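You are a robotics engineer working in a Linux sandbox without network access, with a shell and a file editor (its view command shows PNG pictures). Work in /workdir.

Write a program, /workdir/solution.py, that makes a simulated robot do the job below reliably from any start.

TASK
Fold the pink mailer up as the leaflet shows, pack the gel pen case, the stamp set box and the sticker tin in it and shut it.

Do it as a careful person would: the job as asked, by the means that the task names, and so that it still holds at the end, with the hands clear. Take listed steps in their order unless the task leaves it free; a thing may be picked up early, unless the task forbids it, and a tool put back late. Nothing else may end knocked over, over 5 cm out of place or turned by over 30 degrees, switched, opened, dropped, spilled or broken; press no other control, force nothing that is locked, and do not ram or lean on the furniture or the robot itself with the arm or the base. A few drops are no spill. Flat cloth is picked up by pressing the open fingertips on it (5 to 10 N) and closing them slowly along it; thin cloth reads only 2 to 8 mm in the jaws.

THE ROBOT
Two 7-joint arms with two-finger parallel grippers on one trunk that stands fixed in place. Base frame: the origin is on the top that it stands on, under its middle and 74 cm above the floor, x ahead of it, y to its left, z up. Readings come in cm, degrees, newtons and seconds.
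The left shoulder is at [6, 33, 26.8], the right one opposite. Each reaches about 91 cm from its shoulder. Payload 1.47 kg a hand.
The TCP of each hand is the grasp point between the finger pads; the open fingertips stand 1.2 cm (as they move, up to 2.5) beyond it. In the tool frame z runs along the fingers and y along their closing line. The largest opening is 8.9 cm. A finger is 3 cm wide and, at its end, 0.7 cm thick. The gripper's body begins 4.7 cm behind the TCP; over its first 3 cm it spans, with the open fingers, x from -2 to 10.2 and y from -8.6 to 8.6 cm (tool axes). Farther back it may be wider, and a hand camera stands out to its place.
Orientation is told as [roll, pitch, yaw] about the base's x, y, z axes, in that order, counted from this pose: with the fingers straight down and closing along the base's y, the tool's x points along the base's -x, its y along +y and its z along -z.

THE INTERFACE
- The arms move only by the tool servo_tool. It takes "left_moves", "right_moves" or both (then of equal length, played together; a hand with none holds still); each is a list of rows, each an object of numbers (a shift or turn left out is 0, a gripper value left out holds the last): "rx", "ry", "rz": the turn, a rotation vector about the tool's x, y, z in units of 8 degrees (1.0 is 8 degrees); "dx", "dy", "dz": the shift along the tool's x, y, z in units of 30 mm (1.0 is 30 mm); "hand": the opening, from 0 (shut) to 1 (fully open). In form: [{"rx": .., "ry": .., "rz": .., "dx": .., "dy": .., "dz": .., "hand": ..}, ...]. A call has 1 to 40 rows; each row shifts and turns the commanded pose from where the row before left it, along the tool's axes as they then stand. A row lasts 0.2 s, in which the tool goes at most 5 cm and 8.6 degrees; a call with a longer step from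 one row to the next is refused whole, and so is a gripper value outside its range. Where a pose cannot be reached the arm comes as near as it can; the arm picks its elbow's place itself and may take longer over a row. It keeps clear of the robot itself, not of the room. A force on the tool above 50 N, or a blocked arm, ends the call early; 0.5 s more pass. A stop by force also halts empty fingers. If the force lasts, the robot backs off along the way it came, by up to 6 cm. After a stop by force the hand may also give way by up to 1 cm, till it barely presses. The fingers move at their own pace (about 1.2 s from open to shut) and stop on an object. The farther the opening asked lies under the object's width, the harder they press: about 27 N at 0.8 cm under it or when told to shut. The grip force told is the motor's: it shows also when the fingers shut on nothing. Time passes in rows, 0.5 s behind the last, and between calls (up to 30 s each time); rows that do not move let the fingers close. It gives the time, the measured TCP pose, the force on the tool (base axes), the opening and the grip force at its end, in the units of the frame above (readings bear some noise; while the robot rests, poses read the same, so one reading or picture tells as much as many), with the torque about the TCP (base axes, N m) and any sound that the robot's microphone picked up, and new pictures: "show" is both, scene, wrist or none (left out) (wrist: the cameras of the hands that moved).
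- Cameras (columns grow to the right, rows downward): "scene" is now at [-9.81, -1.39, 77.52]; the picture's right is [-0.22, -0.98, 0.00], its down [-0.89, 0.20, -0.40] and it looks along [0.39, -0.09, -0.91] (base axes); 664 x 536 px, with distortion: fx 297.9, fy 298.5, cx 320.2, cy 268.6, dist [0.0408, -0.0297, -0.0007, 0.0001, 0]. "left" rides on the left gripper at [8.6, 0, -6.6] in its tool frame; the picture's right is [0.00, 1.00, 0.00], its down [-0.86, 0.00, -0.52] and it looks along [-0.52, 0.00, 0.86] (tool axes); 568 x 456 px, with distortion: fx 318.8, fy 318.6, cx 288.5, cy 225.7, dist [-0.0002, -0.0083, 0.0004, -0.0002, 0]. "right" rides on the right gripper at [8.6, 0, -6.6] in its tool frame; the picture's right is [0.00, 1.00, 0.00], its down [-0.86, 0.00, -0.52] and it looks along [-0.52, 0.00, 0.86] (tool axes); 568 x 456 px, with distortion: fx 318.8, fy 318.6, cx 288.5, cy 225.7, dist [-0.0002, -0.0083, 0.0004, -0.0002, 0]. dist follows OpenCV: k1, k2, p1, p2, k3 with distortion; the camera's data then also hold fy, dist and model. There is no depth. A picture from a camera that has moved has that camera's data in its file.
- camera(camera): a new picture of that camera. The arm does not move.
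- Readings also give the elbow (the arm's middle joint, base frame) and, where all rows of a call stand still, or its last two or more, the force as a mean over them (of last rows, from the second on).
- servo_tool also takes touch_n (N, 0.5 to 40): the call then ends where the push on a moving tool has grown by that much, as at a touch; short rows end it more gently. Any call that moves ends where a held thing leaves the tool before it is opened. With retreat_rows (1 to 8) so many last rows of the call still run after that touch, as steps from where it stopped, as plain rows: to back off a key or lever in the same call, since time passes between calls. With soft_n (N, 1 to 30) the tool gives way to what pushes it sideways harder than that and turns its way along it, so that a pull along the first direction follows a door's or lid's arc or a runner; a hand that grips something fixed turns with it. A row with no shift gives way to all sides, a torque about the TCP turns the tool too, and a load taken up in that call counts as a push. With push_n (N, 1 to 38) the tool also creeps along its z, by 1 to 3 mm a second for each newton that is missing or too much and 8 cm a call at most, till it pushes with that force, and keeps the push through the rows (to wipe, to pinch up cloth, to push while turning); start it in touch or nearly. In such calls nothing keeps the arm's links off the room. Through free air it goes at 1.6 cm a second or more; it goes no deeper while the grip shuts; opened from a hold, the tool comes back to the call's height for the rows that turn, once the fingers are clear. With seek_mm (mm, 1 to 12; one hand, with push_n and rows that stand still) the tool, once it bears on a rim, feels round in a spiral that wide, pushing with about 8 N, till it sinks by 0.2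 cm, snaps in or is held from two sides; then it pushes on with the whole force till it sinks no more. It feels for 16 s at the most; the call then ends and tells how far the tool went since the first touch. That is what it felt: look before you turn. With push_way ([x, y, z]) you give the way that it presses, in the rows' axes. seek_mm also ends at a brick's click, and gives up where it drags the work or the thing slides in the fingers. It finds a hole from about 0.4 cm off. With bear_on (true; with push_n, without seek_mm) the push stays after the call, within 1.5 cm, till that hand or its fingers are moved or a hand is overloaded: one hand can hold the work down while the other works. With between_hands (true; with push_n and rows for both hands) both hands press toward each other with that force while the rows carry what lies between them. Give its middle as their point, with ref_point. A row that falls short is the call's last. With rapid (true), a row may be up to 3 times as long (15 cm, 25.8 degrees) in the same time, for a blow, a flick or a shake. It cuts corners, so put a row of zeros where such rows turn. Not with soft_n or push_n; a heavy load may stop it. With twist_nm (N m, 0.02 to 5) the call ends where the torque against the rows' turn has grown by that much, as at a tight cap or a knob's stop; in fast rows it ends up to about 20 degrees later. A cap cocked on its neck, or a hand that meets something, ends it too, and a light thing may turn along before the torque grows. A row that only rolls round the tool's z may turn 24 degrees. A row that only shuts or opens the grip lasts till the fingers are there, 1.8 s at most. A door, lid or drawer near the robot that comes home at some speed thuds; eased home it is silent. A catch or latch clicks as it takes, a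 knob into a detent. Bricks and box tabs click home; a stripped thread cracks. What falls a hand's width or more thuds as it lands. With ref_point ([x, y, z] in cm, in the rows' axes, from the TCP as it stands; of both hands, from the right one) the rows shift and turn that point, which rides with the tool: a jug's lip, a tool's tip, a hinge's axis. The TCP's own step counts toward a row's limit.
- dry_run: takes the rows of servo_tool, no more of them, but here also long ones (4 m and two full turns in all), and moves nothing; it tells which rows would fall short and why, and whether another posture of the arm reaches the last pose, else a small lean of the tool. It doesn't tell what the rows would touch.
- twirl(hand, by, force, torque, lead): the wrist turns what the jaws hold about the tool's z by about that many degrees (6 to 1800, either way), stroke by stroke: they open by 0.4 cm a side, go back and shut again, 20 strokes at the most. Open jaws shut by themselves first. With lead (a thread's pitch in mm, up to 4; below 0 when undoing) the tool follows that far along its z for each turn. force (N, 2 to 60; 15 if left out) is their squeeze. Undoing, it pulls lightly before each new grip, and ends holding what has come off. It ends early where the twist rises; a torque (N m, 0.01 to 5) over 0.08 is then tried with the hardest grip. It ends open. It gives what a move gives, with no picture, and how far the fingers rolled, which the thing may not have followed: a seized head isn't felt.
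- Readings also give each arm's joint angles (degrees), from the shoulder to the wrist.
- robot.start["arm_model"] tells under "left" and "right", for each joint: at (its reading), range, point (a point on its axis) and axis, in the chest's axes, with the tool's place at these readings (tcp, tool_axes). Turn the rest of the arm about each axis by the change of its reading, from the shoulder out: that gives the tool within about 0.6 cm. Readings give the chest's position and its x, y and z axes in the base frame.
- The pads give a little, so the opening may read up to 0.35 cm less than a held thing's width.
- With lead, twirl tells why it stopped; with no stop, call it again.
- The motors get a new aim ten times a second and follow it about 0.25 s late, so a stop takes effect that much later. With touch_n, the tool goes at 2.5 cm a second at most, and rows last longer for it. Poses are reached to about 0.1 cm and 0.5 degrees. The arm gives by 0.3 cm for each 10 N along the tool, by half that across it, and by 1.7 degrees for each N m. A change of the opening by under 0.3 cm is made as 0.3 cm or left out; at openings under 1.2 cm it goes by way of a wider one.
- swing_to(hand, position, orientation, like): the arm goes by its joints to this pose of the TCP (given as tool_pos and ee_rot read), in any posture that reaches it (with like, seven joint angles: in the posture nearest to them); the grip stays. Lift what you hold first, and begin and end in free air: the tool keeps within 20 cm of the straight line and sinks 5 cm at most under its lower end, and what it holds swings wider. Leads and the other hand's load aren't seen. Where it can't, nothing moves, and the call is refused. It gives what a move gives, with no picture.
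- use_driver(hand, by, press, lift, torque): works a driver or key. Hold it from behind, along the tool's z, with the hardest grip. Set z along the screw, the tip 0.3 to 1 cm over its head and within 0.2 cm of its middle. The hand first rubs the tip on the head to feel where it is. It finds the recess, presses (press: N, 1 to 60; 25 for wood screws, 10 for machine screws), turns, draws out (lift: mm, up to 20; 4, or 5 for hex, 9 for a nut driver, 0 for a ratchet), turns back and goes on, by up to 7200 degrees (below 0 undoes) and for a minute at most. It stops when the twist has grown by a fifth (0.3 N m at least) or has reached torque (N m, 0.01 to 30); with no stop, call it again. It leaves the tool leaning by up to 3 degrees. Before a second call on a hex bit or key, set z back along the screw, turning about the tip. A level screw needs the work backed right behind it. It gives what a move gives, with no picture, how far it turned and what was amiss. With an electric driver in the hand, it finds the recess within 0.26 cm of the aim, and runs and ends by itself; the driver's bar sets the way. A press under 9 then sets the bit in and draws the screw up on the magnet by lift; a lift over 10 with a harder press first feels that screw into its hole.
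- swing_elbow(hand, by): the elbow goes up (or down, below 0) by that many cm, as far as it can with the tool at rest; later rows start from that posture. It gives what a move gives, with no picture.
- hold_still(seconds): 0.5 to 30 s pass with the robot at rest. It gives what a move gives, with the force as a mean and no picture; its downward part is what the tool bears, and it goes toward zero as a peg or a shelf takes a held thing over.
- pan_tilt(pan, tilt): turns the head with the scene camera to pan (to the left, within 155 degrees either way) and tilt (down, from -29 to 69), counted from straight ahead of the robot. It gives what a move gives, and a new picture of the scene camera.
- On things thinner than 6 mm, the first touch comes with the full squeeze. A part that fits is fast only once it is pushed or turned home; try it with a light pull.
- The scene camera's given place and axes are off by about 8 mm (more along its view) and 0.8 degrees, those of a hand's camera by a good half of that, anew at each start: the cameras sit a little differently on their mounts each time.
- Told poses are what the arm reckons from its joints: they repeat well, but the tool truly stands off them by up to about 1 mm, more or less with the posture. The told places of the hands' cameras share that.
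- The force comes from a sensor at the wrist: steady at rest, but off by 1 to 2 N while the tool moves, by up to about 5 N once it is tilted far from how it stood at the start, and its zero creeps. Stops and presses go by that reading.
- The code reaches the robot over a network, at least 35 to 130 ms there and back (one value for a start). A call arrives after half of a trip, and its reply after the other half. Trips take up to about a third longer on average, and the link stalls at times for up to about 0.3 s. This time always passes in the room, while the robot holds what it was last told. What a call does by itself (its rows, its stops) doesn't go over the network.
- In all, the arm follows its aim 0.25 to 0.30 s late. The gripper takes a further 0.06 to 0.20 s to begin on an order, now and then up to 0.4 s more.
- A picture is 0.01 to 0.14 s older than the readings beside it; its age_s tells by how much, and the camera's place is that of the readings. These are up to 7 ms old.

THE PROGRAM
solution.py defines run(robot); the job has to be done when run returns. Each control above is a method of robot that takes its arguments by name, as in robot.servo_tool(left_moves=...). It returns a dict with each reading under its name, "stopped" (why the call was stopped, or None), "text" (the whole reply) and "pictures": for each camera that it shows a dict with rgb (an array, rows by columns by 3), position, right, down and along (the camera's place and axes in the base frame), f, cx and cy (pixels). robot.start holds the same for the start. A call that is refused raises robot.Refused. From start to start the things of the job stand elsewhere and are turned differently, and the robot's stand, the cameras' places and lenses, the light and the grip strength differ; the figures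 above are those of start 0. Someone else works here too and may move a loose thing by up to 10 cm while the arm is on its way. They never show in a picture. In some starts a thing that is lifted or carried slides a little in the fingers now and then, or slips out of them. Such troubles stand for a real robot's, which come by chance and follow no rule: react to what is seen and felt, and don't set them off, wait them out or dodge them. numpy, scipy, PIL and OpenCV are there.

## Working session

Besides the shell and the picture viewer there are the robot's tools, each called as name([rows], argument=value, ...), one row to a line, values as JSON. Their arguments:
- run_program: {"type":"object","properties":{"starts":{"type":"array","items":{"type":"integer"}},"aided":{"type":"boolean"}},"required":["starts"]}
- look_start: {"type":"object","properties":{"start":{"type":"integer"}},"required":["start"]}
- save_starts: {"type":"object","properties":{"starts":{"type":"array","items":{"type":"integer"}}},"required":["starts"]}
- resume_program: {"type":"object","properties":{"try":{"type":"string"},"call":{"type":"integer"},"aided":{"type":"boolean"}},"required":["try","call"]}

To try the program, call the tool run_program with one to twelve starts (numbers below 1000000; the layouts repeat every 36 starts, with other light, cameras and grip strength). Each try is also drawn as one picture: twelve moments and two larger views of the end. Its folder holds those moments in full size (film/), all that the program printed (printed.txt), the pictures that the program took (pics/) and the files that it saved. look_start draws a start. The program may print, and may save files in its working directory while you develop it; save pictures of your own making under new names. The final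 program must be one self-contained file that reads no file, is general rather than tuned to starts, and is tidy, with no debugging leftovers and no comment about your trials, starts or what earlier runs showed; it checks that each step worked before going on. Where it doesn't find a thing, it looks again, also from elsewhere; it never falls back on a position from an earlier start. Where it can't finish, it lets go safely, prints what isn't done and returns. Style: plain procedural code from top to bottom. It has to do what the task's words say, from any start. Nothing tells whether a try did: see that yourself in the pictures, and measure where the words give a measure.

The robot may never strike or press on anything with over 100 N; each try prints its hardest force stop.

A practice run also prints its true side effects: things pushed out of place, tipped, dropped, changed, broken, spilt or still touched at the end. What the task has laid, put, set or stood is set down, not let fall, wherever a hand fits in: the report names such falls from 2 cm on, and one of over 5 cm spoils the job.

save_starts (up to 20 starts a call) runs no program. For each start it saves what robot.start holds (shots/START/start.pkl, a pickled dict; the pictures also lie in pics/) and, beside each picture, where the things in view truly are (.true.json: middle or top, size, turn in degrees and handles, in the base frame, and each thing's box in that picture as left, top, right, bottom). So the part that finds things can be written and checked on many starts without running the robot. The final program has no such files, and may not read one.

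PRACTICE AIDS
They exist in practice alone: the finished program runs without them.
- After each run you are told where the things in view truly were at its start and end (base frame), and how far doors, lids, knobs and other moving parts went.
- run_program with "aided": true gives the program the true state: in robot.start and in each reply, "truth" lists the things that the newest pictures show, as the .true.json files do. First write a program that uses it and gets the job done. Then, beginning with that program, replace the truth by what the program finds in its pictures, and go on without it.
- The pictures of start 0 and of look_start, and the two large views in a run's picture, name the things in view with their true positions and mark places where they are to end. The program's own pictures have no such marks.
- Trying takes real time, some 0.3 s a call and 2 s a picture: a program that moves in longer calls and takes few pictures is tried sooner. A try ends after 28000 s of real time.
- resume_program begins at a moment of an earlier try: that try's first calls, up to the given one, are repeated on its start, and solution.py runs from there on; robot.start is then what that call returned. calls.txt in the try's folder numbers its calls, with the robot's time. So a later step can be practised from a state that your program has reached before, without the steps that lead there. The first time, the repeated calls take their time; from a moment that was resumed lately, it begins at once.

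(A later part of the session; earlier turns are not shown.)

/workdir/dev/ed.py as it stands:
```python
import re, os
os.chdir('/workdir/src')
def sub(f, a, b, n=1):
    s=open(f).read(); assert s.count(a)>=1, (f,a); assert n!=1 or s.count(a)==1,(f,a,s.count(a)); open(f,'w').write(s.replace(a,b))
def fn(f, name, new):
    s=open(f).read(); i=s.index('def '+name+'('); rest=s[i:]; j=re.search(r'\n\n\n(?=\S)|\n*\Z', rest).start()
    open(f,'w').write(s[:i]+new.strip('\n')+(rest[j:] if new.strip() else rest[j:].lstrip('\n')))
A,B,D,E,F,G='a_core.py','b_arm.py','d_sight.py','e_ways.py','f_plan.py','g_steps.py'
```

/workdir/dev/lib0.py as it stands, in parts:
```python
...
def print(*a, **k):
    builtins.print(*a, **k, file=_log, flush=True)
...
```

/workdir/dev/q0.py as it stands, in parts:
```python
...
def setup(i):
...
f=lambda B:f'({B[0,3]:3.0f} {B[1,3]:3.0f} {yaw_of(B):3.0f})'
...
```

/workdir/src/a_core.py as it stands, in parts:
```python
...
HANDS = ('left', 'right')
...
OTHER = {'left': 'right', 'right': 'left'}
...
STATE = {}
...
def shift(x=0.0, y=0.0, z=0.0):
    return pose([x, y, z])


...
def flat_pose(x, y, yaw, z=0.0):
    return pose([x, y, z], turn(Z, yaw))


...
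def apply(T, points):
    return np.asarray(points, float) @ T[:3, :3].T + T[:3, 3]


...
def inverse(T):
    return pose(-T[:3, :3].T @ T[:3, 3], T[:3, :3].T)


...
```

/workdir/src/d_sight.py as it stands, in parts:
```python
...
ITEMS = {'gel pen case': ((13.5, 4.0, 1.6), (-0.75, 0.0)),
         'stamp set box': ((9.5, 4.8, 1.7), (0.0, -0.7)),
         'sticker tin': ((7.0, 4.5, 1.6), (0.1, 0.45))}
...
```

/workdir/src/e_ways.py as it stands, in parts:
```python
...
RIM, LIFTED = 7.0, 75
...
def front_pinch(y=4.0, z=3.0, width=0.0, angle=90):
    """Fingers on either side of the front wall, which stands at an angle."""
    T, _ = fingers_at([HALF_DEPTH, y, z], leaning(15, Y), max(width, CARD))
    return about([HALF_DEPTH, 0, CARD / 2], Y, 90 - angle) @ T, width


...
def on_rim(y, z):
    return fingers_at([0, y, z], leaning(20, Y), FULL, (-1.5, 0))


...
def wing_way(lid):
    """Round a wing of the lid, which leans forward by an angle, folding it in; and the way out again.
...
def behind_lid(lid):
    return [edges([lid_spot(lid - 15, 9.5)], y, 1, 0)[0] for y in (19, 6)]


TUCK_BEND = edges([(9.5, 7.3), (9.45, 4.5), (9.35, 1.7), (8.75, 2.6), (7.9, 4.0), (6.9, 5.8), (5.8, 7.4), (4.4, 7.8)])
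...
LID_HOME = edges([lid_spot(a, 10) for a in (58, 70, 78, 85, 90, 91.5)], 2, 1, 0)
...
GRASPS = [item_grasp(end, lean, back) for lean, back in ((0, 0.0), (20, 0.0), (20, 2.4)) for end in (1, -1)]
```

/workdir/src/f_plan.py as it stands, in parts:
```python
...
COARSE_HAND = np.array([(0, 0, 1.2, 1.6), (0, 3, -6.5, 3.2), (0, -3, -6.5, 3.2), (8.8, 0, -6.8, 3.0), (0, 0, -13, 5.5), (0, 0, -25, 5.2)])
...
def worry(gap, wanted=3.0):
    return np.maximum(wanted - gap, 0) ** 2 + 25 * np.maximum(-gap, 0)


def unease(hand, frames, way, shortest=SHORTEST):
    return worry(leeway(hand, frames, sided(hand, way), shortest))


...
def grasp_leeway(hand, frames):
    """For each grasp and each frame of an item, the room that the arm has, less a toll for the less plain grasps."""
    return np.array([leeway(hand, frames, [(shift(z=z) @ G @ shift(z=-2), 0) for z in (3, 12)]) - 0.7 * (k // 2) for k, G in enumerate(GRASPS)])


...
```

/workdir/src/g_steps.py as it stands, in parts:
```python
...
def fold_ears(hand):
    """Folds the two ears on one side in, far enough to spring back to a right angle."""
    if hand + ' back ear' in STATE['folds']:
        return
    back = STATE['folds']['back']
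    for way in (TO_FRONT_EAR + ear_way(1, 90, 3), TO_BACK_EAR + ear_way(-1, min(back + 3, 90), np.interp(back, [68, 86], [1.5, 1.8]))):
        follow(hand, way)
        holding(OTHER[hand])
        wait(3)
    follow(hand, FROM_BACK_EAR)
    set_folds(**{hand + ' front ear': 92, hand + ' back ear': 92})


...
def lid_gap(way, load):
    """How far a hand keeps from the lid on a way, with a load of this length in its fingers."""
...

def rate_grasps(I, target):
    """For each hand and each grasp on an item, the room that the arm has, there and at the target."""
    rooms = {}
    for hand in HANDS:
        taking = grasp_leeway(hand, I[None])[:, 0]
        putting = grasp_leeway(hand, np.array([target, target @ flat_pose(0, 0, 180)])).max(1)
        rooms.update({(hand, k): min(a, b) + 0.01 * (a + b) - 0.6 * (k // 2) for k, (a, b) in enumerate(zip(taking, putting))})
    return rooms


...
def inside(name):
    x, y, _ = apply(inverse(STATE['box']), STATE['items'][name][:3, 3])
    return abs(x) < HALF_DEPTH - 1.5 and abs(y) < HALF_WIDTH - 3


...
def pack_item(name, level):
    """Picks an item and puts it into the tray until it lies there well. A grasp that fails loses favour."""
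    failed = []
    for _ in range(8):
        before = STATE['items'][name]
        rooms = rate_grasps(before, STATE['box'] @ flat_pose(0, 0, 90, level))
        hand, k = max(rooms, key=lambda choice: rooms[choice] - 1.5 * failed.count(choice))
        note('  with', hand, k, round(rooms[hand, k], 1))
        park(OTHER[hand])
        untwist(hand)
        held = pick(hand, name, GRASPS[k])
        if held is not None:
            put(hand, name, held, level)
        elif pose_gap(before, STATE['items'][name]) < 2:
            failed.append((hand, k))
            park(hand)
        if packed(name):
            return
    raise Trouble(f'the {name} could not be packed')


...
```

```bash
cd /workdir/dev; cat q0.py; cat q12.py; cat /tmp/q0.txt | cut -c1-200
```

```text
from off import *
import pickle, lay
def setup(i):
    st=pickle.load(open(f'../shots/{i}/start.pkl','rb')); STATE['reply']=st; load_arms(st); STATE['mount']['scene']=np.zeros(6)
    p=prepared(dict(st['pictures']['scene'],hand='scene',balls=np.vstack([robot_balls(h)*[1,1,1,1.25] for h in HANDS]+[[[-7,0,z,6] for z in range(0,60,4)]])))
    T=lay.things(i); m=T['pink mailer']; B=flat_pose(*m['centre'][:2],m['yaw']%180-90)
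    STATE['items']={n:flat_pose(*T[n]['centre'][:2],T[n]['yaw'],BOARD) for n in ITEMS}
    map_room([p],B)
    # truth for the board, caddy
    cells=plane(MAP_CORNER,MAP_SIZE,1.0,0.0); S=STATE['items']['stamp set box']; q=apply(inverse(S),cells); mask=(abs(q[...,0])<8.3)&(abs(q[...,1])<13.3)
    STATE['room']['low']=ndimage.distance_transform_edt(~mask)-ndimage.distance_transform_edt(mask)
    mask=np.zeros_like(mask); mask[0,0]=1
    for n in ('caddy','burnisher'):
        if n in T: q=apply(inverse(flat_pose(*T[n]['centre'][:2],T[n]['yaw'])),cells); mask|=(abs(q[...,0])<T[n]['size'][0]/2+.5)&(abs(q[...,1])<T[n]['size'][1]/2+.5)
    STATE['room']['tall']=ndimage.distance_transform_edt(~mask)-ndimage.distance_transform_edt(mask)
    return B
f=lambda B:f'({B[0,3]:3.0f} {B[1,3]:3.0f} {yaw_of(B):3.0f})'
if __name__=='__main__':
  for i in map(int,sys.argv[1:]):
    B=setup(i); t=time.time(); lead='right' if B[1,3]<0 else 'left'
    out=f'{i:2d} {f(B)} lift '+' '.join(f'{h[0]}{lifting_unease(h,B[None]).min():.0f}/{lifting_unease(h,B[None]).argmin()}' for h in (lead,OTHER[lead]))
    for lying,fn in ((FLAT,lambda F:tipping_unease(lead,F).min(0)),(WALLED,lambda F:walls_unease(lead,F)),(FORMED,lambda F:closing_unease(lead,F))):
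        STATE['box']=B; path=plan_slide(lead,lying); B=path[-1] if path else B
        out+=f" | {f(B) if path else '     stay    '} p{STATE['planned'][0]:4.1f} u{fn(B[None])[0]:3.0f} c{crowding(B[None],lying)[0]:3.0f}"
    print(out,f'{time.time()-t:.0f}s',flush=True)
from q0 import *
import off
o=''
for i in range(36):
    B=setup(i); STATE['box']=B
    c=min(starting_unease(h,B[None])[0] for h in HANDS)
    if c>3:
        hand,spot=max(((hand,spot) for hand in HANDS for spot in ON_FLOOR),key=lambda c:dragging_leeway(*c)); p=plan_drag(hand,spot)
        print(i,f(B),round(c),hand,int(spot is not ON_FLOOR[0]),f(p[-1]) if p else '',STATE['planned'])
 0 ( 29 -28  35) lift r5/13 l47/0 | ( 44 -26   5) p 1.3 u  0 c  0 |      stay     p 0.0 u  0 c  0 |      stay     p 0.0 u  0 c  1 13s
 1 ( 34 -19  -6) lift r0/0 l2/10 | ( 40 -19  -0) p 0.4 u  0 c  0 |      stay     p 0.0 u  0 c  0 |      stay     p 0.0 u  0 c  0 15s
 2 ( 30 -11  35) lift r0/0 l37/0 | ( 40 -14  -1) p 1.0 u  0 c  0 |      stay     p 0.0 u  0 c  0 |      stay     p 0.0 u  0 c  0 16s
 3 ( 68 -44  16) lift r440/12 l2058/6 | ( 65 -45   4) p32.0 u 11 c  1 | ( 60 -17   4) p 4.5 u 13 c 24 | ( 36 -48   4) p13.9 u  2 c  0 14s
 4 ( 26 -30   4) lift r0/1 l3/16 | ( 41 -20  -2) p 1.3 u  0 c  0 | ( 38 -26  -2) p 0.6 u  0 c  0 |      stay     p 0.0 u  2 c  1 14s
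 5 ( 30 -32  23) lift r3/13 l37/0 | ( 44 -31   5) p 1.2 u  0 c  0 |      stay     p 0.0 u  0 c  0 |      stay     p 0.0 u  0 c  1 13s
 6 ( 20   9  40) lift l6/3 r38/5 | ( 38  15  -2) p 1.6 u  0 c  0 | ( 34  26  -8) p 2.0 u  1 c  0 | ( 34  24  -2) p 0.1 u  2 c  0 14s
 7 ( 37 -55  14) lift r3/13 l1193/6 | ( 49 -42   2) p 1.3 u  0 c  0 | ( 45 -28  -4) p 1.9 u  0 c  0 |      stay     p 0.0 u  0 c  1 11s
 8 ( 29 -22 -17) lift r0/0 l121/13 | ( 41 -22  -5) p 0.9 u  0 c  0 |      stay     p 0.0 u  0 c  0 |      stay     p 0.0 u  0 c  0 10s
 9 ( 40 -24   7) lift r0/0 l34/6 | ( 43 -21   1) p 0.3 u  0 c  0 |      stay     p 0.0 u  0 c  2 | ( 40 -21   1) p 0.2 u  0 c  0 10s
10 ( 25 -18 -34) lift r1/3 l156/17 | ( 40 -18   2) p 1.2 u  0 c  0 | ( 38 -20   2) p 0.3 u  0 c  0 |      stay     p 0.0 u  1 c  2 10s
11 ( 18 -16 -45) lift r189/3 l73/8 | ( 28  -4  15) p 6.2 u  9 c  1 | ( 30  27  -9) p 2.5 u  0 c  0 |      stay     p 0.0 u  1 c  0 10s
12 ( 26 -23 -34) lift r0/0 l446/13 | ( 39 -17   2) p 1.3 u  0 c  0 | ( 36 -23   2) p 0.5 u  0 c  0 |      stay     p 0.0 u  1 c  0 13s
13 ( 20 -22  -2) lift r0/0 l93/13 | ( 38 -15  -2) p 1.5 u  1 c  2 | ( 33 -25   4) p 2.7 u  0 c  0 |      stay     p 0.0 u  2 c  1 12s
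14 ( 38  20  21) lift l0/0 r120/7 | ( 41  20   3) p 0.4 u  0 c  0 |      stay     p 0.0 u  0 c  0 |      stay     p 0.0 u  0 c  0 13s
15 ( 24 -19 -14) lift r0/0 l238/13 | ( 40 -19  -2) p 1.2 u  0 c  0 | ( 37 -19  -2) p 0.2 u  0 c  0 |      stay     p 0.0 u  0 c  0 13s
16 ( 28 -55  -8) lift r2/4 l1388/6 | ( 46 -43   4) p 1.6 u  1 c  0 | ( 43 -28  -8) p 1.4 u  1 c  1 | ( 40 -46  10) p 1.4 u  1 c  0 13s
17 ( 34 -48 -35) lift r0/0 l1556/0 | ( 46 -31   1) p 1.6 u  0 c  0 | ( 38 -37  13) p 1.1 u  1 c  1 |      stay     p 0.0 u  1 c  0 13s
18 ( 31 -28  -1) lift r0/0 l39/7 | ( 45 -28  -1) p 0.9 u  0 c  0 |      stay     p 0.0 u  0 c  0 |      stay     p 0.0 u  0 c  1 13s
19 ( 44 -57  -3) lift r26/12 l2003/6 | ( 48 -51   3) p 0.6 u  1 c  0 | ( 50 -25  -9) p 1.8 u  6 c  0 | ( 53  -7   3) p 1.5 u 10 c  2 13s
20 ( 30 -26  22) lift r0/1 l8/0 | ( 41 -20  -2) p 1.0 u  0 c  0 |      stay     p 0.0 u  0 c  0 |      stay     p 0.0 u 14 c  0 13s
21 ( 26 -21 -28) lift r0/0 l356/13 | ( 38 -14   2) p 1.3 u  0 c  2 | ( 32 -23   8) p 3.4 u  0 c  0 | ( 32 -30   2) p 0.5 u 48 c  0 13s
22 ( 24 -16  31) lift r0/1 l47/1 | ( 40 -17   1) p 1.4 u  0 c  0 |      stay     p 0.0 u  0 c  1 | ( 39 -20   1) p 0.2 u  4 c  0 13s
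23 ( 23 -31  32) lift r76/13 l30/0 | ( 41 -22  -4) p 1.6 u  0 c  0 | ( 38 -24   2) p 0.4 u  0 c  0 |      stay     p 0.0 u  0 c  1 13s
24 ( 28 -29  31) lift r5/13 l30/0 | ( 45 -29   1) p 1.3 u  0 c  0 |      stay     p 0.0 u  0 c  2 | ( 42 -29   1) p 0.2 u  0 c  0 13s
25 ( 31 -20   4) lift r0/0 l1/4 | ( 40 -20  -2) p 0.6 u  0 c  0 | ( 37 -20  -2) p 0.2 u  0 c  0 |      stay     p 0.0 u  0 c  0 13s
26 ( 28 -27  39) lift r7/13 l18/0 | ( 41 -21  -3) p 1.3 u  0 c  0 | ( 40 -21   3) p 0.1 u  0 c  0 |      stay     p 0.0 u  2 c  1 13s
27 ( 33 -27  -8) lift r0/0 l114/1 | ( 41 -20  -2) p 0.7 u  0 c  0 | ( 38 -20  -2) p 0.2 u  0 c  0 |      stay     p 0.0 u  2 c  0 13s
28 ( 36 -36  37) lift r8/7 l43/6 | ( 45 -32   1) p 1.4 u  0 c  0 | ( 44 -32   1) p 0.1 u  2 c  0 | ( 42 -32   1) p 0.1 u  0 c  0 14s
29 ( 28 -53 -14) lift r1/4 l1352/6 | ( 46 -41  -8) p 1.6 u  0 c  0 | ( 32 -40   4) p 2.8 u  4 c 16 |      stay     p 0.0 u  0 c  0 14s
30 ( 35 -51 -31) lift r1/5 l1819/0 | ( 43 -36  17) p 1.5 u  2 c  0 | ( 41 -32  -1) p 0.5 u  0 c  0 |      stay     p 0.0 u  3 c  0 14s
31 ( 34 -25 -30) lift r0/0 l435/10 | ( 42 -22  -6) p 0.7 u  0 c  0 |      stay     p 0.0 u  0 c  0 |      stay     p 0.0 u  0 c  0 14s
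32 ( 40 -24  -1) lift r0/0 l121/1 | ( 44 -24  -1) p 0.3 u  0 c  0 |      stay     p 0.0 u  0 c  0 |      stay     p 0.0 u  0 c  1 14s
33 ( 25 -24 -36) lift r0/0 l478/17 | ( 42 -23  -6) p 1.3 u  0 c  0 |      stay     p 0.0 u  0 c  0 |      stay     p 0.0 u  0 c  0 13s
34 ( 30 -20 -25) lift r0/0 l316/6 | ( 40 -18  -1) p 0.9 u  0 c  0 |      stay     p 0.0 u  0 c  0 | ( 38 -18  -1) p 0.1 u  0 c  0 14s
35 ( 25 -30  15) lift r1/4 l7/1 | ( 40 -18  -3) p 1.4 u  0 c  0 | ( 37 -24   3) p 0.6 u  0 c  0 |      stay     p 0.0 u  0 c  0 14s
```

```bash
cd /workdir/dev; sed -n 60,80p ../runs/111_start487/log.txt | cut -c1-260; cat dev.py | head -120
```

```text
[329s c190]   sticks out 25134 0
[329s c190]   sticks out 5482 0
[338s c193] side right width 0.97 clicks 2
[351s c204]   clicks 2
[352s c206] look r ok 0.91 moved(0.2 0.1 1) lid=-19 | true (-0.1 0.0 z0.4 y-0 t1) li=97 lt=83 lid=-18
[355s c208] == take_front right
[367s c214] plan floor 11 [array([ 50., -12.,  22.])] (np.float64(1.3), np.float64(11.7))
[372s c215]   tilt 0.0
[378s c220] look l ok 0.86 moved(0.2 0.2 0) lid=-18 | true (-0.1 -0.2 z0.2 y-1 t0) lid=-18 lt=82 li=97
[378s c220] == pack_item gel pen case
[378s c220]   with right 0 3.4
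[384s c221]   cross low 1 -1.7
[390s c223]   item not seen 0.28
[390s c223]   item not seen 0.42
[390s c223]   item not seen 0.31
[403s c231] TROUBLE the gel pen case is not to be seen

import builtins, pickle, time as _time
_log = open('log.txt', 'w')
NCALL = [0]
def note(*a):
    if TAPE: return
    builtins.print(f"[{STATE['reply'].get('time', 0):.0f}s c{NCALL[0]}]", *a, file=_log, flush=True)
TRACED = ('raise_front', 'raise_back', 'fold_ears', 'take_ears', 'roll_side', 'pinch_side', 'take_anew', 'take_front', 'bend_lid_back', 'pack_item', 'shut', 'fold_wing', 'tuck_flap', 'press_lid', 'drag')
LIMIT = 860; REPLAY = None; WATCH = (); TAPE = []; STAGE = ['']
def _pack(out):
    if isinstance(out, dict) and out.get('pictures'):
        return dict(out, pictures={k: dict(p, rgb=cv2.imencode('.png', p['rgb'])[1].tobytes()) for k, p in out['pictures'].items()})
    return out
def _unpack(out):
    if isinstance(out, dict) and out.get('pictures'):
        return dict(out, pictures={k: dict(p, rgb=cv2.imdecode(np.frombuffer(p['rgb'], np.uint8), 1)) for k, p in out['pictures'].items()})
    return out
def _record(n, out):
    with open('tape.pkl', 'ab') as f: pickle.dump((n, out), f)
class Spy:
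    def __init__(s, r): s.r = r; s.Refused = r.Refused; s.start = r.start
    def __getattr__(s, n):
        f = getattr(s.r, n)
        def g(**k):
            while TAPE and TAPE[0][0] == 'peek': _record(*TAPE.pop(0)); NCALL[0] += 1
            NCALL[0] += 1
            if not TAPE and STATE['reply'].get('time', 0) > LIMIT: raise _Stop
            if TAPE:
                m, out = TAPE.pop(0); assert m == n, (m, n, NCALL); _record(m, out); out = _unpack(out)
                if not TAPE: builtins.print('--- live', NCALL[0], STATE['reply']['time'], s.r.start.get('time'), file=_log, flush=True)
                if isinstance(out, str): raise s.Refused(out)
            else:
                try: out = f(**k)
                except s.Refused as why: _record(n, str(why)); raise
                _record(n, _pack(out))
            if n == 'camera': STATE['truth'] = out.get('truth', [])
            return out
        return g
def begin(robot):
    start = robot.start
    if REPLAY:
        import glob
        with open(glob.glob(f'/workdir/runs/{REPLAY[0]}*/tape.pkl')[0], 'rb') as f: TAPE.extend(pickle.load(f) for _ in range(REPLAY[1] + 1))
        start = _unpack(TAPE.pop(0)[1])
    _record('start', _pack(start))
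    STATE.update(robot=Spy(robot), reply=start, clicks=0, folds={}, items={}, pinch=4.0, mount={hand: np.zeros(6) for hand in HANDS})
    load_arms(start)
    STATE['aim'] = {h: (measured(h), opening(h)) for h in HANDS}
def peek(tag='', camera='scene'):
    if TAPE: return
    NCALL[0] += 1; STATE['truth'] = STATE['robot'].r.camera(camera=camera).get('truth', []); _record('peek', None)
    B = STATE['box']; s = ' ' + tag
    for h in HANDS:
        p = apply(inverse(B) @ measured(h), [0, 0, tip_length(opening(h))]); f = B[:3, :3].T @ force(h)
        s += f' {h[0].upper()}({p[0]:.1f} {p[1]:.1f} {p[2]:.2f} w{opening(h):.1f} F {f[0]:.0f} {f[1]:.0f} {f[2]:.0f})'
    note(s, _off(B), *[f'{_short(k)}={v:.{1 if k in ("front", "back") else 0}f}' for k, v in sorted(true_folds().items()) if abs(v - STATE['folds'].get(k, 0)) > 2.5 or k in ('front', 'back')])
_move_hands = move_hands
def move_hands(ways, *a, **k):
    if TAPE or STAGE[-1] not in WATCH: return _move_hands(ways, *a, **k)
    for targets in zip(*ways.values()):
        ok = _move_hands({h: [t] for h, t in zip(ways, targets)}, *a, **k); peek()
        if not ok: return False
    return True
def true_folds():
    out = {}
    for t in STATE.get('truth', []):
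        if 'now' in t:
            n = t['name'][12:].replace('left', '#').replace('right', 'left').replace('#', 'right')
            for a, b in (('front wall', 'front'), ('back wall', 'back'), ('tuck flap', 'tuck'), ('outer wall', 'outer'), ('inner wall', 'inner'), ('wall top', 'top'), ('lid wing', 'wing')): n = n.replace(a, b)
            out[n] = t['now']
    return out
_short = lambda k: "".join(w[0] for w in k.split()) if " " in k else k
def _off(B, name='pink mailer', turn_=90):
    m = next((t for t in STATE.get('truth', []) if t['name'] == name), None)
    if not m: return '?'
    c = apply(inverse(B), m['centre']); return f"({c[0]:.1f} {c[1]:.1f} z{m['centre'][2]:.1f} y{(m['yaw']-turn_-yaw_of(B)+90)%180-90:.0f} t{m['tilt']})"
def check_item(name, I, off): note('  item fit', round(STATE['fit'], 2), 'off', round(off, 1), 'true at', _off(I, name, 0))
_take = take_picture
def take_picture(hand):
    p = _take(hand); q = {k: v for k, v in p.items() if k not in ('rgb', 'red', 'blue', 'light', 'pink', 'free')}
    import sys; fr = sys._getframe(1); names = []
    while fr and len(names) < 4: names.append(f'{fr.f_code.co_name}'); fr = fr.f_back
    q.update(png=cv2.imencode('.png', p['rgb'])[1].tobytes(), tag='<'.join(n for n in names if n not in ('look', '_look', 'check')), call=NCALL[0], truth=STATE['truth'], folds=true_folds(), box=STATE.get('box'), guess=dict(STATE['folds']), mount=dict(STATE['mount']))
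    with open('shots.pkl', 'ab') as f: pickle.dump(q, f)
    return p
_look = look
def look(hand, loose=(), picture=None):
    before = STATE['box']; ok = _look(hand, loose, picture); d = inverse(before) @ STATE['box']; tf = true_folds()
    note(f"look {hand[0]} {'ok' if ok else 'BAD'} {STATE['share']:.2f} moved({d[0,3]:.1f} {d[1,3]:.1f} {yaw_of(d):.0f})", *[f"{_short(n)}={STATE['folds'].get(n, 0):.0f}" for n in loose], '| true', _off(STATE['box']),
         *[f'{_short(k)}={v:.0f}' for k, v in tf.items() if k in loose or abs(v - STATE['folds'].get(k, 0)) > 4])
    return ok
def _traced(name):
    f = globals()[name]
    def g(*a, **k):
        if name in (STOP or "").split(",") and not TAPE: raise _Stop
        note('==', name, *[x for x in a if isinstance(x, str)]); STAGE.append(name)
        try: return f(*a, **k)
        finally: STAGE.pop()
    globals()[name] = g
for _n in TRACED: 
    if _n in globals(): _traced(_n)
STOP = None
class _Stop(Exception): pass
_run = run
def run(robot):
    try: _run(robot)
    except _Stop: builtins.print('dev stop')
```

```bash
cd /workdir/dev; cat > /tmp/e1.py <<'EOF'
exec(open('/workdir/dev/ed.py').read())
fn(G,'rate_grasps','''
def rate_grasps(name, level):
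    """For each hand and each grasp on an item, the room that the arm has, there and in the tray."""
    I, target, rooms = STATE['items'][name], STATE['box'] @ flat_pose(0, 0, 90, level), {}
    by_lid = [np.inf if inside(name) else lid_gap([(shift(z=z) @ I @ G @ shift(z=-2), 7.0) for z in (0, 6, 13)], 0) for G in GRASPS]
    for hand in HANDS:
        taking = np.minimum(grasp_leeway(hand, I[None])[:, 0], 2 * np.array(by_lid))
        putting = grasp_leeway(hand, np.array([target, target @ flat_pose(0, 0, 180)])).max(1)
        rooms.update({(hand, k): min(a, b) + 0.01 * (a + b) - 0.6 * (k // 2) for k, (a, b) in enumerate(zip(taking, putting))})
    return rooms
''')
sub(G,"rooms = rate_grasps(before, STATE['box'] @ flat_pose(0, 0, 90, level))","rooms = rate_grasps(name, level)")
EOF
python3 /tmp/e1.py
cat > q20.py <<'EOF'
from q0 import *
import re
FORM=dict(front=89,back=89,lid=-19,**{f'{h} {n}':90 for h in HANDS for n in ('outer','top','inner','front ear','back ear')})
def report(i,B):
    STATE['box']=B; STATE['folds']=dict(FORM); out=f'{i:2d} {f(B)}'
    for n,I in STATE['items'].items():
        r=rate_grasps(n,0.3); (h,k),v=max(r.items(),key=lambda kv:kv[1])
        gaps=[lid_gap([(shift(z=z) @ I @ G @ shift(z=-2), 7.0) for z in (0, 6, 13)], 0) for G in GRASPS]
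        out+=f' | {f(inverse(B)@I)} {h[0]}{k} {v:4.1f} lid{gaps[k]:5.1f}'
    print(out,flush=True)
if __name__=='__main__':
  for line in open('/tmp/q0.txt'):
    i=int(line.split()[0]); setup(i); x=re.findall(r'\(\s*(-?\d+)\s+(-?\d+)\s+(-?\d+)\)',line)[-1]
    report(i,flat_pose(*map(float,x)))
  setup(19); report(19,flat_pose(50,-12,22)); print({n:{k:round(v,1) for k,v in rate_grasps(n,.3).items()} for n in ITEMS})
EOF
python3 q20.py
```

```text
 0 ( 44 -26   5) | (-21  46  28) r0  2.0 lid 25.7 | (-17  38  28) r0  3.4 lid 17.3 | (-13  31  28) r0  3.4 lid  9.1
 1 ( 40 -19   0) | (-19  42  74) l2  1.6 lid 20.1 | (-10  39  74) r0  3.4 lid 19.0 | ( -2  37  74) r0  3.4 lid 17.1
 2 ( 40 -14  -1) | (-19  39  92) l2  2.1 lid 16.7 | (-10  40  92) r0  3.4 lid 18.9 | ( -2  40  92) l0  3.3 lid 19.9
 3 ( 36 -48   4) | ( 12  21 165) r1  3.4 lid 15.5 | ( 14  30 165) r0  3.4 lid 19.4 | ( 17  38 165) r0  3.4 lid 26.9
 4 ( 38 -26  -2) | (-21  44  39) r0  0.5 lid 24.5 | (-16  37  39) r0  3.3 lid 16.7 | (-11  31  39) r0  3.3 lid  9.8
 5 ( 44 -31   5) | (-26  48  59) l2  2.3 lid 29.6 | (-19  43  59) r0  3.4 lid 24.6 | (-11  39  59) r0  3.4 lid 19.4
 6 ( 34  24  -2) | (-21  40  13) l0  3.3 lid 20.4 | (-19  31  13) l0  3.3 lid 12.5 | (-17  23  13) l3  1.7 lid  4.0
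 7 ( 45 -28  -4) | (-26   5 167) r2  2.2 lid  1.6 | (-24  13 167) r0  3.4 lid  7.9 | (-22  21 167) r0  3.4 lid  9.3
 8 ( 41 -22  -5) | (-19  31 159) r0  3.4 lid 14.2 | (-16  39 159) r0  3.4 lid 19.4 | (-13  47 159) r0  3.4 lid 25.8
 9 ( 40 -21   1) | (-22  41  -3) l3  1.0 lid 21.6 | (-22  33  -3) r0  3.4 lid 15.6 | (-22  24  -3) r0  3.4 lid  7.8
10 ( 38 -20   2) | ( -9  39 175) r0  3.4 lid 17.2 | ( -9  48 175) r1  3.4 lid 25.6 | ( -8  56 175) l1  1.6 lid 34.1
11 ( 30  27  -9) | ( 16 -21 164) r0  3.3 lid 12.2 | ( 18 -13 164) r0  3.3 lid 12.9 | ( 20  -5 164) l1  3.3 lid 21.3
12 ( 36 -23   2) | ( -6  37 -177) r0  3.3 lid 14.5 | ( -6  45 -177) r0  3.3 lid 22.8 | ( -7  54 -177) r1  2.0 lid 31.3
13 ( 33 -25   4) | (-20  40  93) r1  1.2 lid 17.4 | (-11  41  93) r1  3.3 lid 15.1 | ( -3  41  93) r0  3.3 lid 21.4
14 ( 41  20   3) | (-23  49   6) l0  3.4 lid 30.0 | (-22  41   6) l0  3.4 lid 22.2 | (-21  32   6) l3  2.5 lid 13.7
15 ( 37 -19  -2) | (-10  60   5) l0  3.3 lid 37.3 | ( -9  51   5) l0  2.6 lid 28.8 | ( -8  43   5) r0  3.4 lid 20.3
16 ( 40 -46  10) | ( -7  41 -14) r0  3.4 lid 19.1 | ( -9  33 -14) r0  3.4 lid 11.1 | (-11  25 -14) r3  1.8 lid  2.5
17 ( 38 -37  13) | ( -1  31 -167) r1  3.3 lid 11.3 | ( -3  39 -167) r0  3.3 lid 17.8 | ( -5  47 -167) r0  3.3 lid 25.5
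18 ( 45 -28  -1) | (-31  38  84) r2  2.5 lid 25.1 | (-23  38  84) r0  3.4 lid 21.7 | (-15  37  84) r0  3.4 lid 17.1
19 ( 53  -7   3) | (-19 -19 -120) r0  3.3 lid  6.2 | (-27 -15 -120) l1  3.3 lid  7.7 | (-34 -11 -120) l1  0.7 lid 14.9
20 ( 41 -20  -2) | (-19  49   0) r0 -0.4 lid 28.5 | (-19  40   0) r0  2.8 lid 20.7 | (-19  32   0) r0  3.4 lid 13.6
21 ( 32 -30   2) | (-25  48  89) r1 -2.9 lid 27.0 | (-16  48  89) l2 -0.5 lid 23.7 | ( -8  48  89) r0  3.3 lid 27.4
22 ( 39 -20   1) | (-12  33 -169) r0  3.4 lid 11.5 | (-14  42 -169) r1  3.4 lid 19.9 | (-15  50 -169) l4 -1.0 lid 28.8
23 ( 38 -24   2) | (-10  31 -157) r0  3.3 lid  9.3 | (-13  39 -157) r0  3.3 lid 17.2 | (-16  47 -157) l2  2.2 lid 25.9
24 ( 42 -29   1) | ( -4  37 -113) r1  3.4 lid 16.9 | (-11  40 -113) r1  3.4 lid 20.3 | (-19  44 -113) r1  3.4 lid 25.5
25 ( 37 -20  -2) | (-23  26 125) r0  3.4 lid 12.2 | (-16  31 125) r0  3.4 lid 11.6 | ( -9  36 125) r0  3.4 lid 15.5
26 ( 40 -21   3) | (-14  37 164) r0  3.4 lid 16.7 | (-12  46 164) r1  3.4 lid 23.9 | ( -9  54 164) l1  1.1 lid 31.8
27 ( 38 -20  -2) | (-14  34 -84) r0  3.4 lid  9.1 | (-22  33 -84) r0  2.4 lid 13.4 | (-31  32 -84) r0  0.4 lid 20.1
28 ( 42 -32   1) | (-10  26 -101) r1  3.4 lid  5.3 | (-18  27 -101) r0  3.4 lid  8.9 | (-26  29 -101) r1  3.4 lid 16.1
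29 ( 32 -40   4) | ( 11  31 -81) r0  3.3 lid 18.4 | (  2  30 -81) r0  3.3 lid 10.5 | ( -6  29 -81) r0  3.3 lid  3.7
30 ( 41 -32  -1) | (-23  10 -174) r2 -0.6 lid  0.5 | (-24  19 -174) r2  2.5 lid  6.5 | (-25  27 -174) r0  3.4 lid 15.1
31 ( 42 -22  -6) | (-20  46  18) r0  3.4 lid 25.8 | (-17  38  18) r0  3.4 lid 17.3 | (-15  30  18) r0  3.4 lid  8.9
32 ( 44 -24  -1) | (-22  21 -178) r0  3.4 lid  9.1 | (-23  29 -178) r0  3.4 lid 14.4 | (-23  38 -178) r0  3.4 lid 20.4
33 ( 42 -23  -6) | (-20  32 169) r0  3.4 lid 15.3 | (-19  40 169) r1  3.4 lid 20.7 | (-17  48 169) r1  3.4 lid 27.7
34 ( 38 -18  -1) | ( -7  50  -8) l0  3.3 lid 28.0 | ( -9  42  -8) r0  3.4 lid 19.6 | (-10  33  -8) r0  3.4 lid 11.3
35 ( 37 -24   3) | ( -4  48 -29) r0  3.3 lid 26.7 | ( -8  41 -29) r0  3.3 lid 19.4 | (-12  33 -29) r0  3.3 lid 12.3
19 ( 50 -12  22) | (-20  -8 -139) r0  3.4 lid  3.5 | (-26  -2 -139) l1  3.3 lid  4.1 | (-31   5 -139) l1  0.7 lid 10.2
{'gel pen case': {('left', 0): np.float64(2.2), ('left', 1): np.float64(-2.8), ('left', 2): np.float64(-5.8), ('left', 3): np.float64(-5.7), ('left', 4): np.float64(-8.9), ('left', 5): np.float64(-8.7), ('right', 0): np.float64(3.4), ('right', 1): np.float64(-2.8), ('right', 2): np.float64(-5.8), ('right', 3): np.float64(1.5), ('right', 4): np.float64(-8.8), ('right', 5): np.float64(-0.5)}, 'stamp set box': {('left', 0): np.float64(2.7), ('left', 1): np.float64(3.3), ('left', 2): np.float64(2.5), ('left', 3): np.float64(-2.3), ('left', 4): np.float64(1.0), ('left', 5): np.float64(-4.8), ('right', 0): np.float64(2.3), ('right', 1): np.float64(2.3), ('right', 2): np.float64(2.5), ('right', 3): np.float64(-6.0), ('right', 4): np.float64(1.0), ('right', 5): np.float64(-8.3)}, 'sticker tin': {('left', 0): np.float64(-3.4), ('left', 1): np.float64(0.7), ('left',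 2): np.float64(-1.4), ('left', 3): np.float64(-8.5), ('left', 4): np.float64(-0.5), ('left', 5): np.float64(-11.8), ('right', 0): np.float64(-1.3), ('right', 1): np.float64(-1.3), ('right', 2): np.float64(-0.0), ('right', 3): np.float64(-11.8), ('right', 4): np.float64(-1.5), ('right', 5): np.float64(-14.1)}}
```

```bash
cd /workdir/dev; cat > /tmp/e2.py <<'EOF'
exec(open('/workdir/dev/ed.py').read())
fn(F,'closing_unease','''
def lid_leeway(frames, I):
    """For each grasp on an item and each frame of the mailer, the room between the hand and the tray with its open lid."""
    balls = np.vstack([apply(I @ G @ shift(z=-2), COARSE_HAND[:, :3]) for G in GRASPS])
    x, y, _ = np.einsum('nji,nkj->ikn', frames[:, :3, :3], balls - frames[:, None, :3, 3])
    gaps = np.hypot(np.maximum(np.abs(x + 3) - 8.5, 0), np.maximum(np.abs(y) - 14.2, 0))
    return (gaps.reshape(len(GRASPS), -1, len(frames)) - COARSE_HAND[:, 3:]).min(1)


def closing_unease(lead, frames):
    wing = [wing_way(-20)[0][k] for k in (1, 2, -1)]
    total = unease(lead, frames, wing + [front_pinch(2), *behind_lid(-20), TUCK_BEND[2], LID_HOME[-1]])
    total += unease(OTHER[lead], frames, wing + [on_rim(9.1, RIM)])
    putting = {hand: grasp_leeway(hand, frames @ flat_pose(0, 0, 90)).reshape(-1, 2, len(frames)).max(1) for hand in HANDS}
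    for I in STATE['items'].values():
        by_lid = lid_leeway(frames, I) - 0.5
        taking = {hand: np.minimum(grasp_leeway(hand, I[None]), by_lid).reshape(-1, 2, len(frames)).max(1) for hand in HANDS}
        total += worry(np.max([np.minimum(taking[hand], putting[hand]) for hand in HANDS], (0, 1))) / 2
    return total
''')
EOF
python3 /tmp/e2.py; cp /tmp/q0.txt /tmp/q0_old.txt
(python3 q0.py $(seq 0 17) > /tmp/qa.txt &  python3 q0.py $(seq 18 35) > /tmp/qb.txt; wait); cat /tmp/qa.txt /tmp/qb.txt > /tmp/q0.txt; diff <(sed 's/ [0-9]*s$//' /tmp/q0_old.txt) <(sed 's/ [0-9]*s$//' /tmp/q0.txt) | grep '^[<>]' | sort -k2,2n -s | cut -c1-170
```

```text
<  3 ( 68 -44  16) lift r440/12 l2058/6 | ( 65 -45   4) p32.0 u 11 c  1 | ( 60 -17   4) p 4.5 u 13 c 24 | ( 36 -48   4) p13.9 u  2 c  0
>  3 ( 68 -44  16) lift r440/12 l2058/6 | ( 65 -45   4) p32.0 u 11 c  1 | ( 60 -17   4) p 4.5 u 13 c 24 | ( 36 -47   4) p13.8 u  0 c  0
<  6 ( 20   9  40) lift l6/3 r38/5 | ( 38  15  -2) p 1.6 u  0 c  0 | ( 34  26  -8) p 2.0 u  1 c  0 | ( 34  24  -2) p 0.1 u  2 c  0
>  6 ( 20   9  40) lift l6/3 r38/5 | ( 38  15  -2) p 1.6 u  0 c  0 | ( 34  26  -8) p 2.0 u  1 c  0 | ( 34  26  -2) p 0.1 u  0 c  0
<  7 ( 37 -55  14) lift r3/13 l1193/6 | ( 49 -42   2) p 1.3 u  0 c  0 | ( 45 -28  -4) p 1.9 u  0 c  0 |      stay     p 0.0 u  0 c  1
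>  7 ( 37 -55  14) lift r3/13 l1193/6 | ( 49 -42   2) p 1.3 u  0 c  0 | ( 46 -28   2) p 2.0 u  0 c  1 | ( 45  -3  -4) p 1.9 u  0 c  1
< 16 ( 28 -55  -8) lift r2/4 l1388/6 | ( 46 -43   4) p 1.6 u  1 c  0 | ( 43 -28  -8) p 1.4 u  1 c  1 | ( 40 -46  10) p 1.4 u  1 c  0
> 16 ( 28 -55  -8) lift r2/4 l1388/6 | ( 46 -43   4) p 1.6 u  1 c  0 | ( 42 -28 -14) p 1.4 u  0 c  0 | ( 39 -46   4) p 1.4 u  0 c  0
< 17 ( 34 -48 -35) lift r0/0 l1556/0 | ( 46 -31   1) p 1.6 u  0 c  0 | ( 38 -37  13) p 1.1 u  1 c  1 |      stay     p 0.0 u  1 c  0
> 17 ( 34 -48 -35) lift r0/0 l1556/0 | ( 46 -31   1) p 1.6 u  0 c  0 | ( 41 -28 -17) p 0.8 u  1 c  1 | ( 40 -31  -5) p 0.3 u  0 c  0
< 19 ( 44 -57  -3) lift r26/12 l2003/6 | ( 48 -51   3) p 0.6 u  1 c  0 | ( 50 -25  -9) p 1.8 u  6 c  0 | ( 53  -7   3) p 1.5 u 10 c  2
> 19 ( 44 -57  -3) lift r26/12 l2003/6 | ( 48 -51   3) p 0.6 u  1 c  0 | ( 51 -24   9) p 1.9 u  8 c  0 |      stay     p 0.0 u  7 c  0
< 28 ( 36 -36  37) lift r8/7 l43/6 | ( 45 -32   1) p 1.4 u  0 c  0 | ( 44 -32   1) p 0.1 u  2 c  0 | ( 42 -32   1) p 0.1 u  0 c  0
> 28 ( 36 -36  37) lift r8/7 l43/6 | ( 47 -30   1) p 1.5 u  0 c  0 | ( 44 -32   1) p 0.4 u  2 c  0 | ( 42 -32   1) p 0.1 u  0 c  0
< 30 ( 35 -51 -31) lift r1/5 l1819/0 | ( 43 -36  17) p 1.5 u  2 c  0 | ( 41 -32  -1) p 0.5 u  0 c  0 |      stay     p 0.0 u  3 c  0
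> 30 ( 35 -51 -31) lift r1/5 l1819/0 | ( 43 -36  17) p 1.5 u  2 c  0 | ( 43 -28  -7) p 0.8 u  0 c  1 | ( 41 -40   5) p 0.9 u  3 c  0
```

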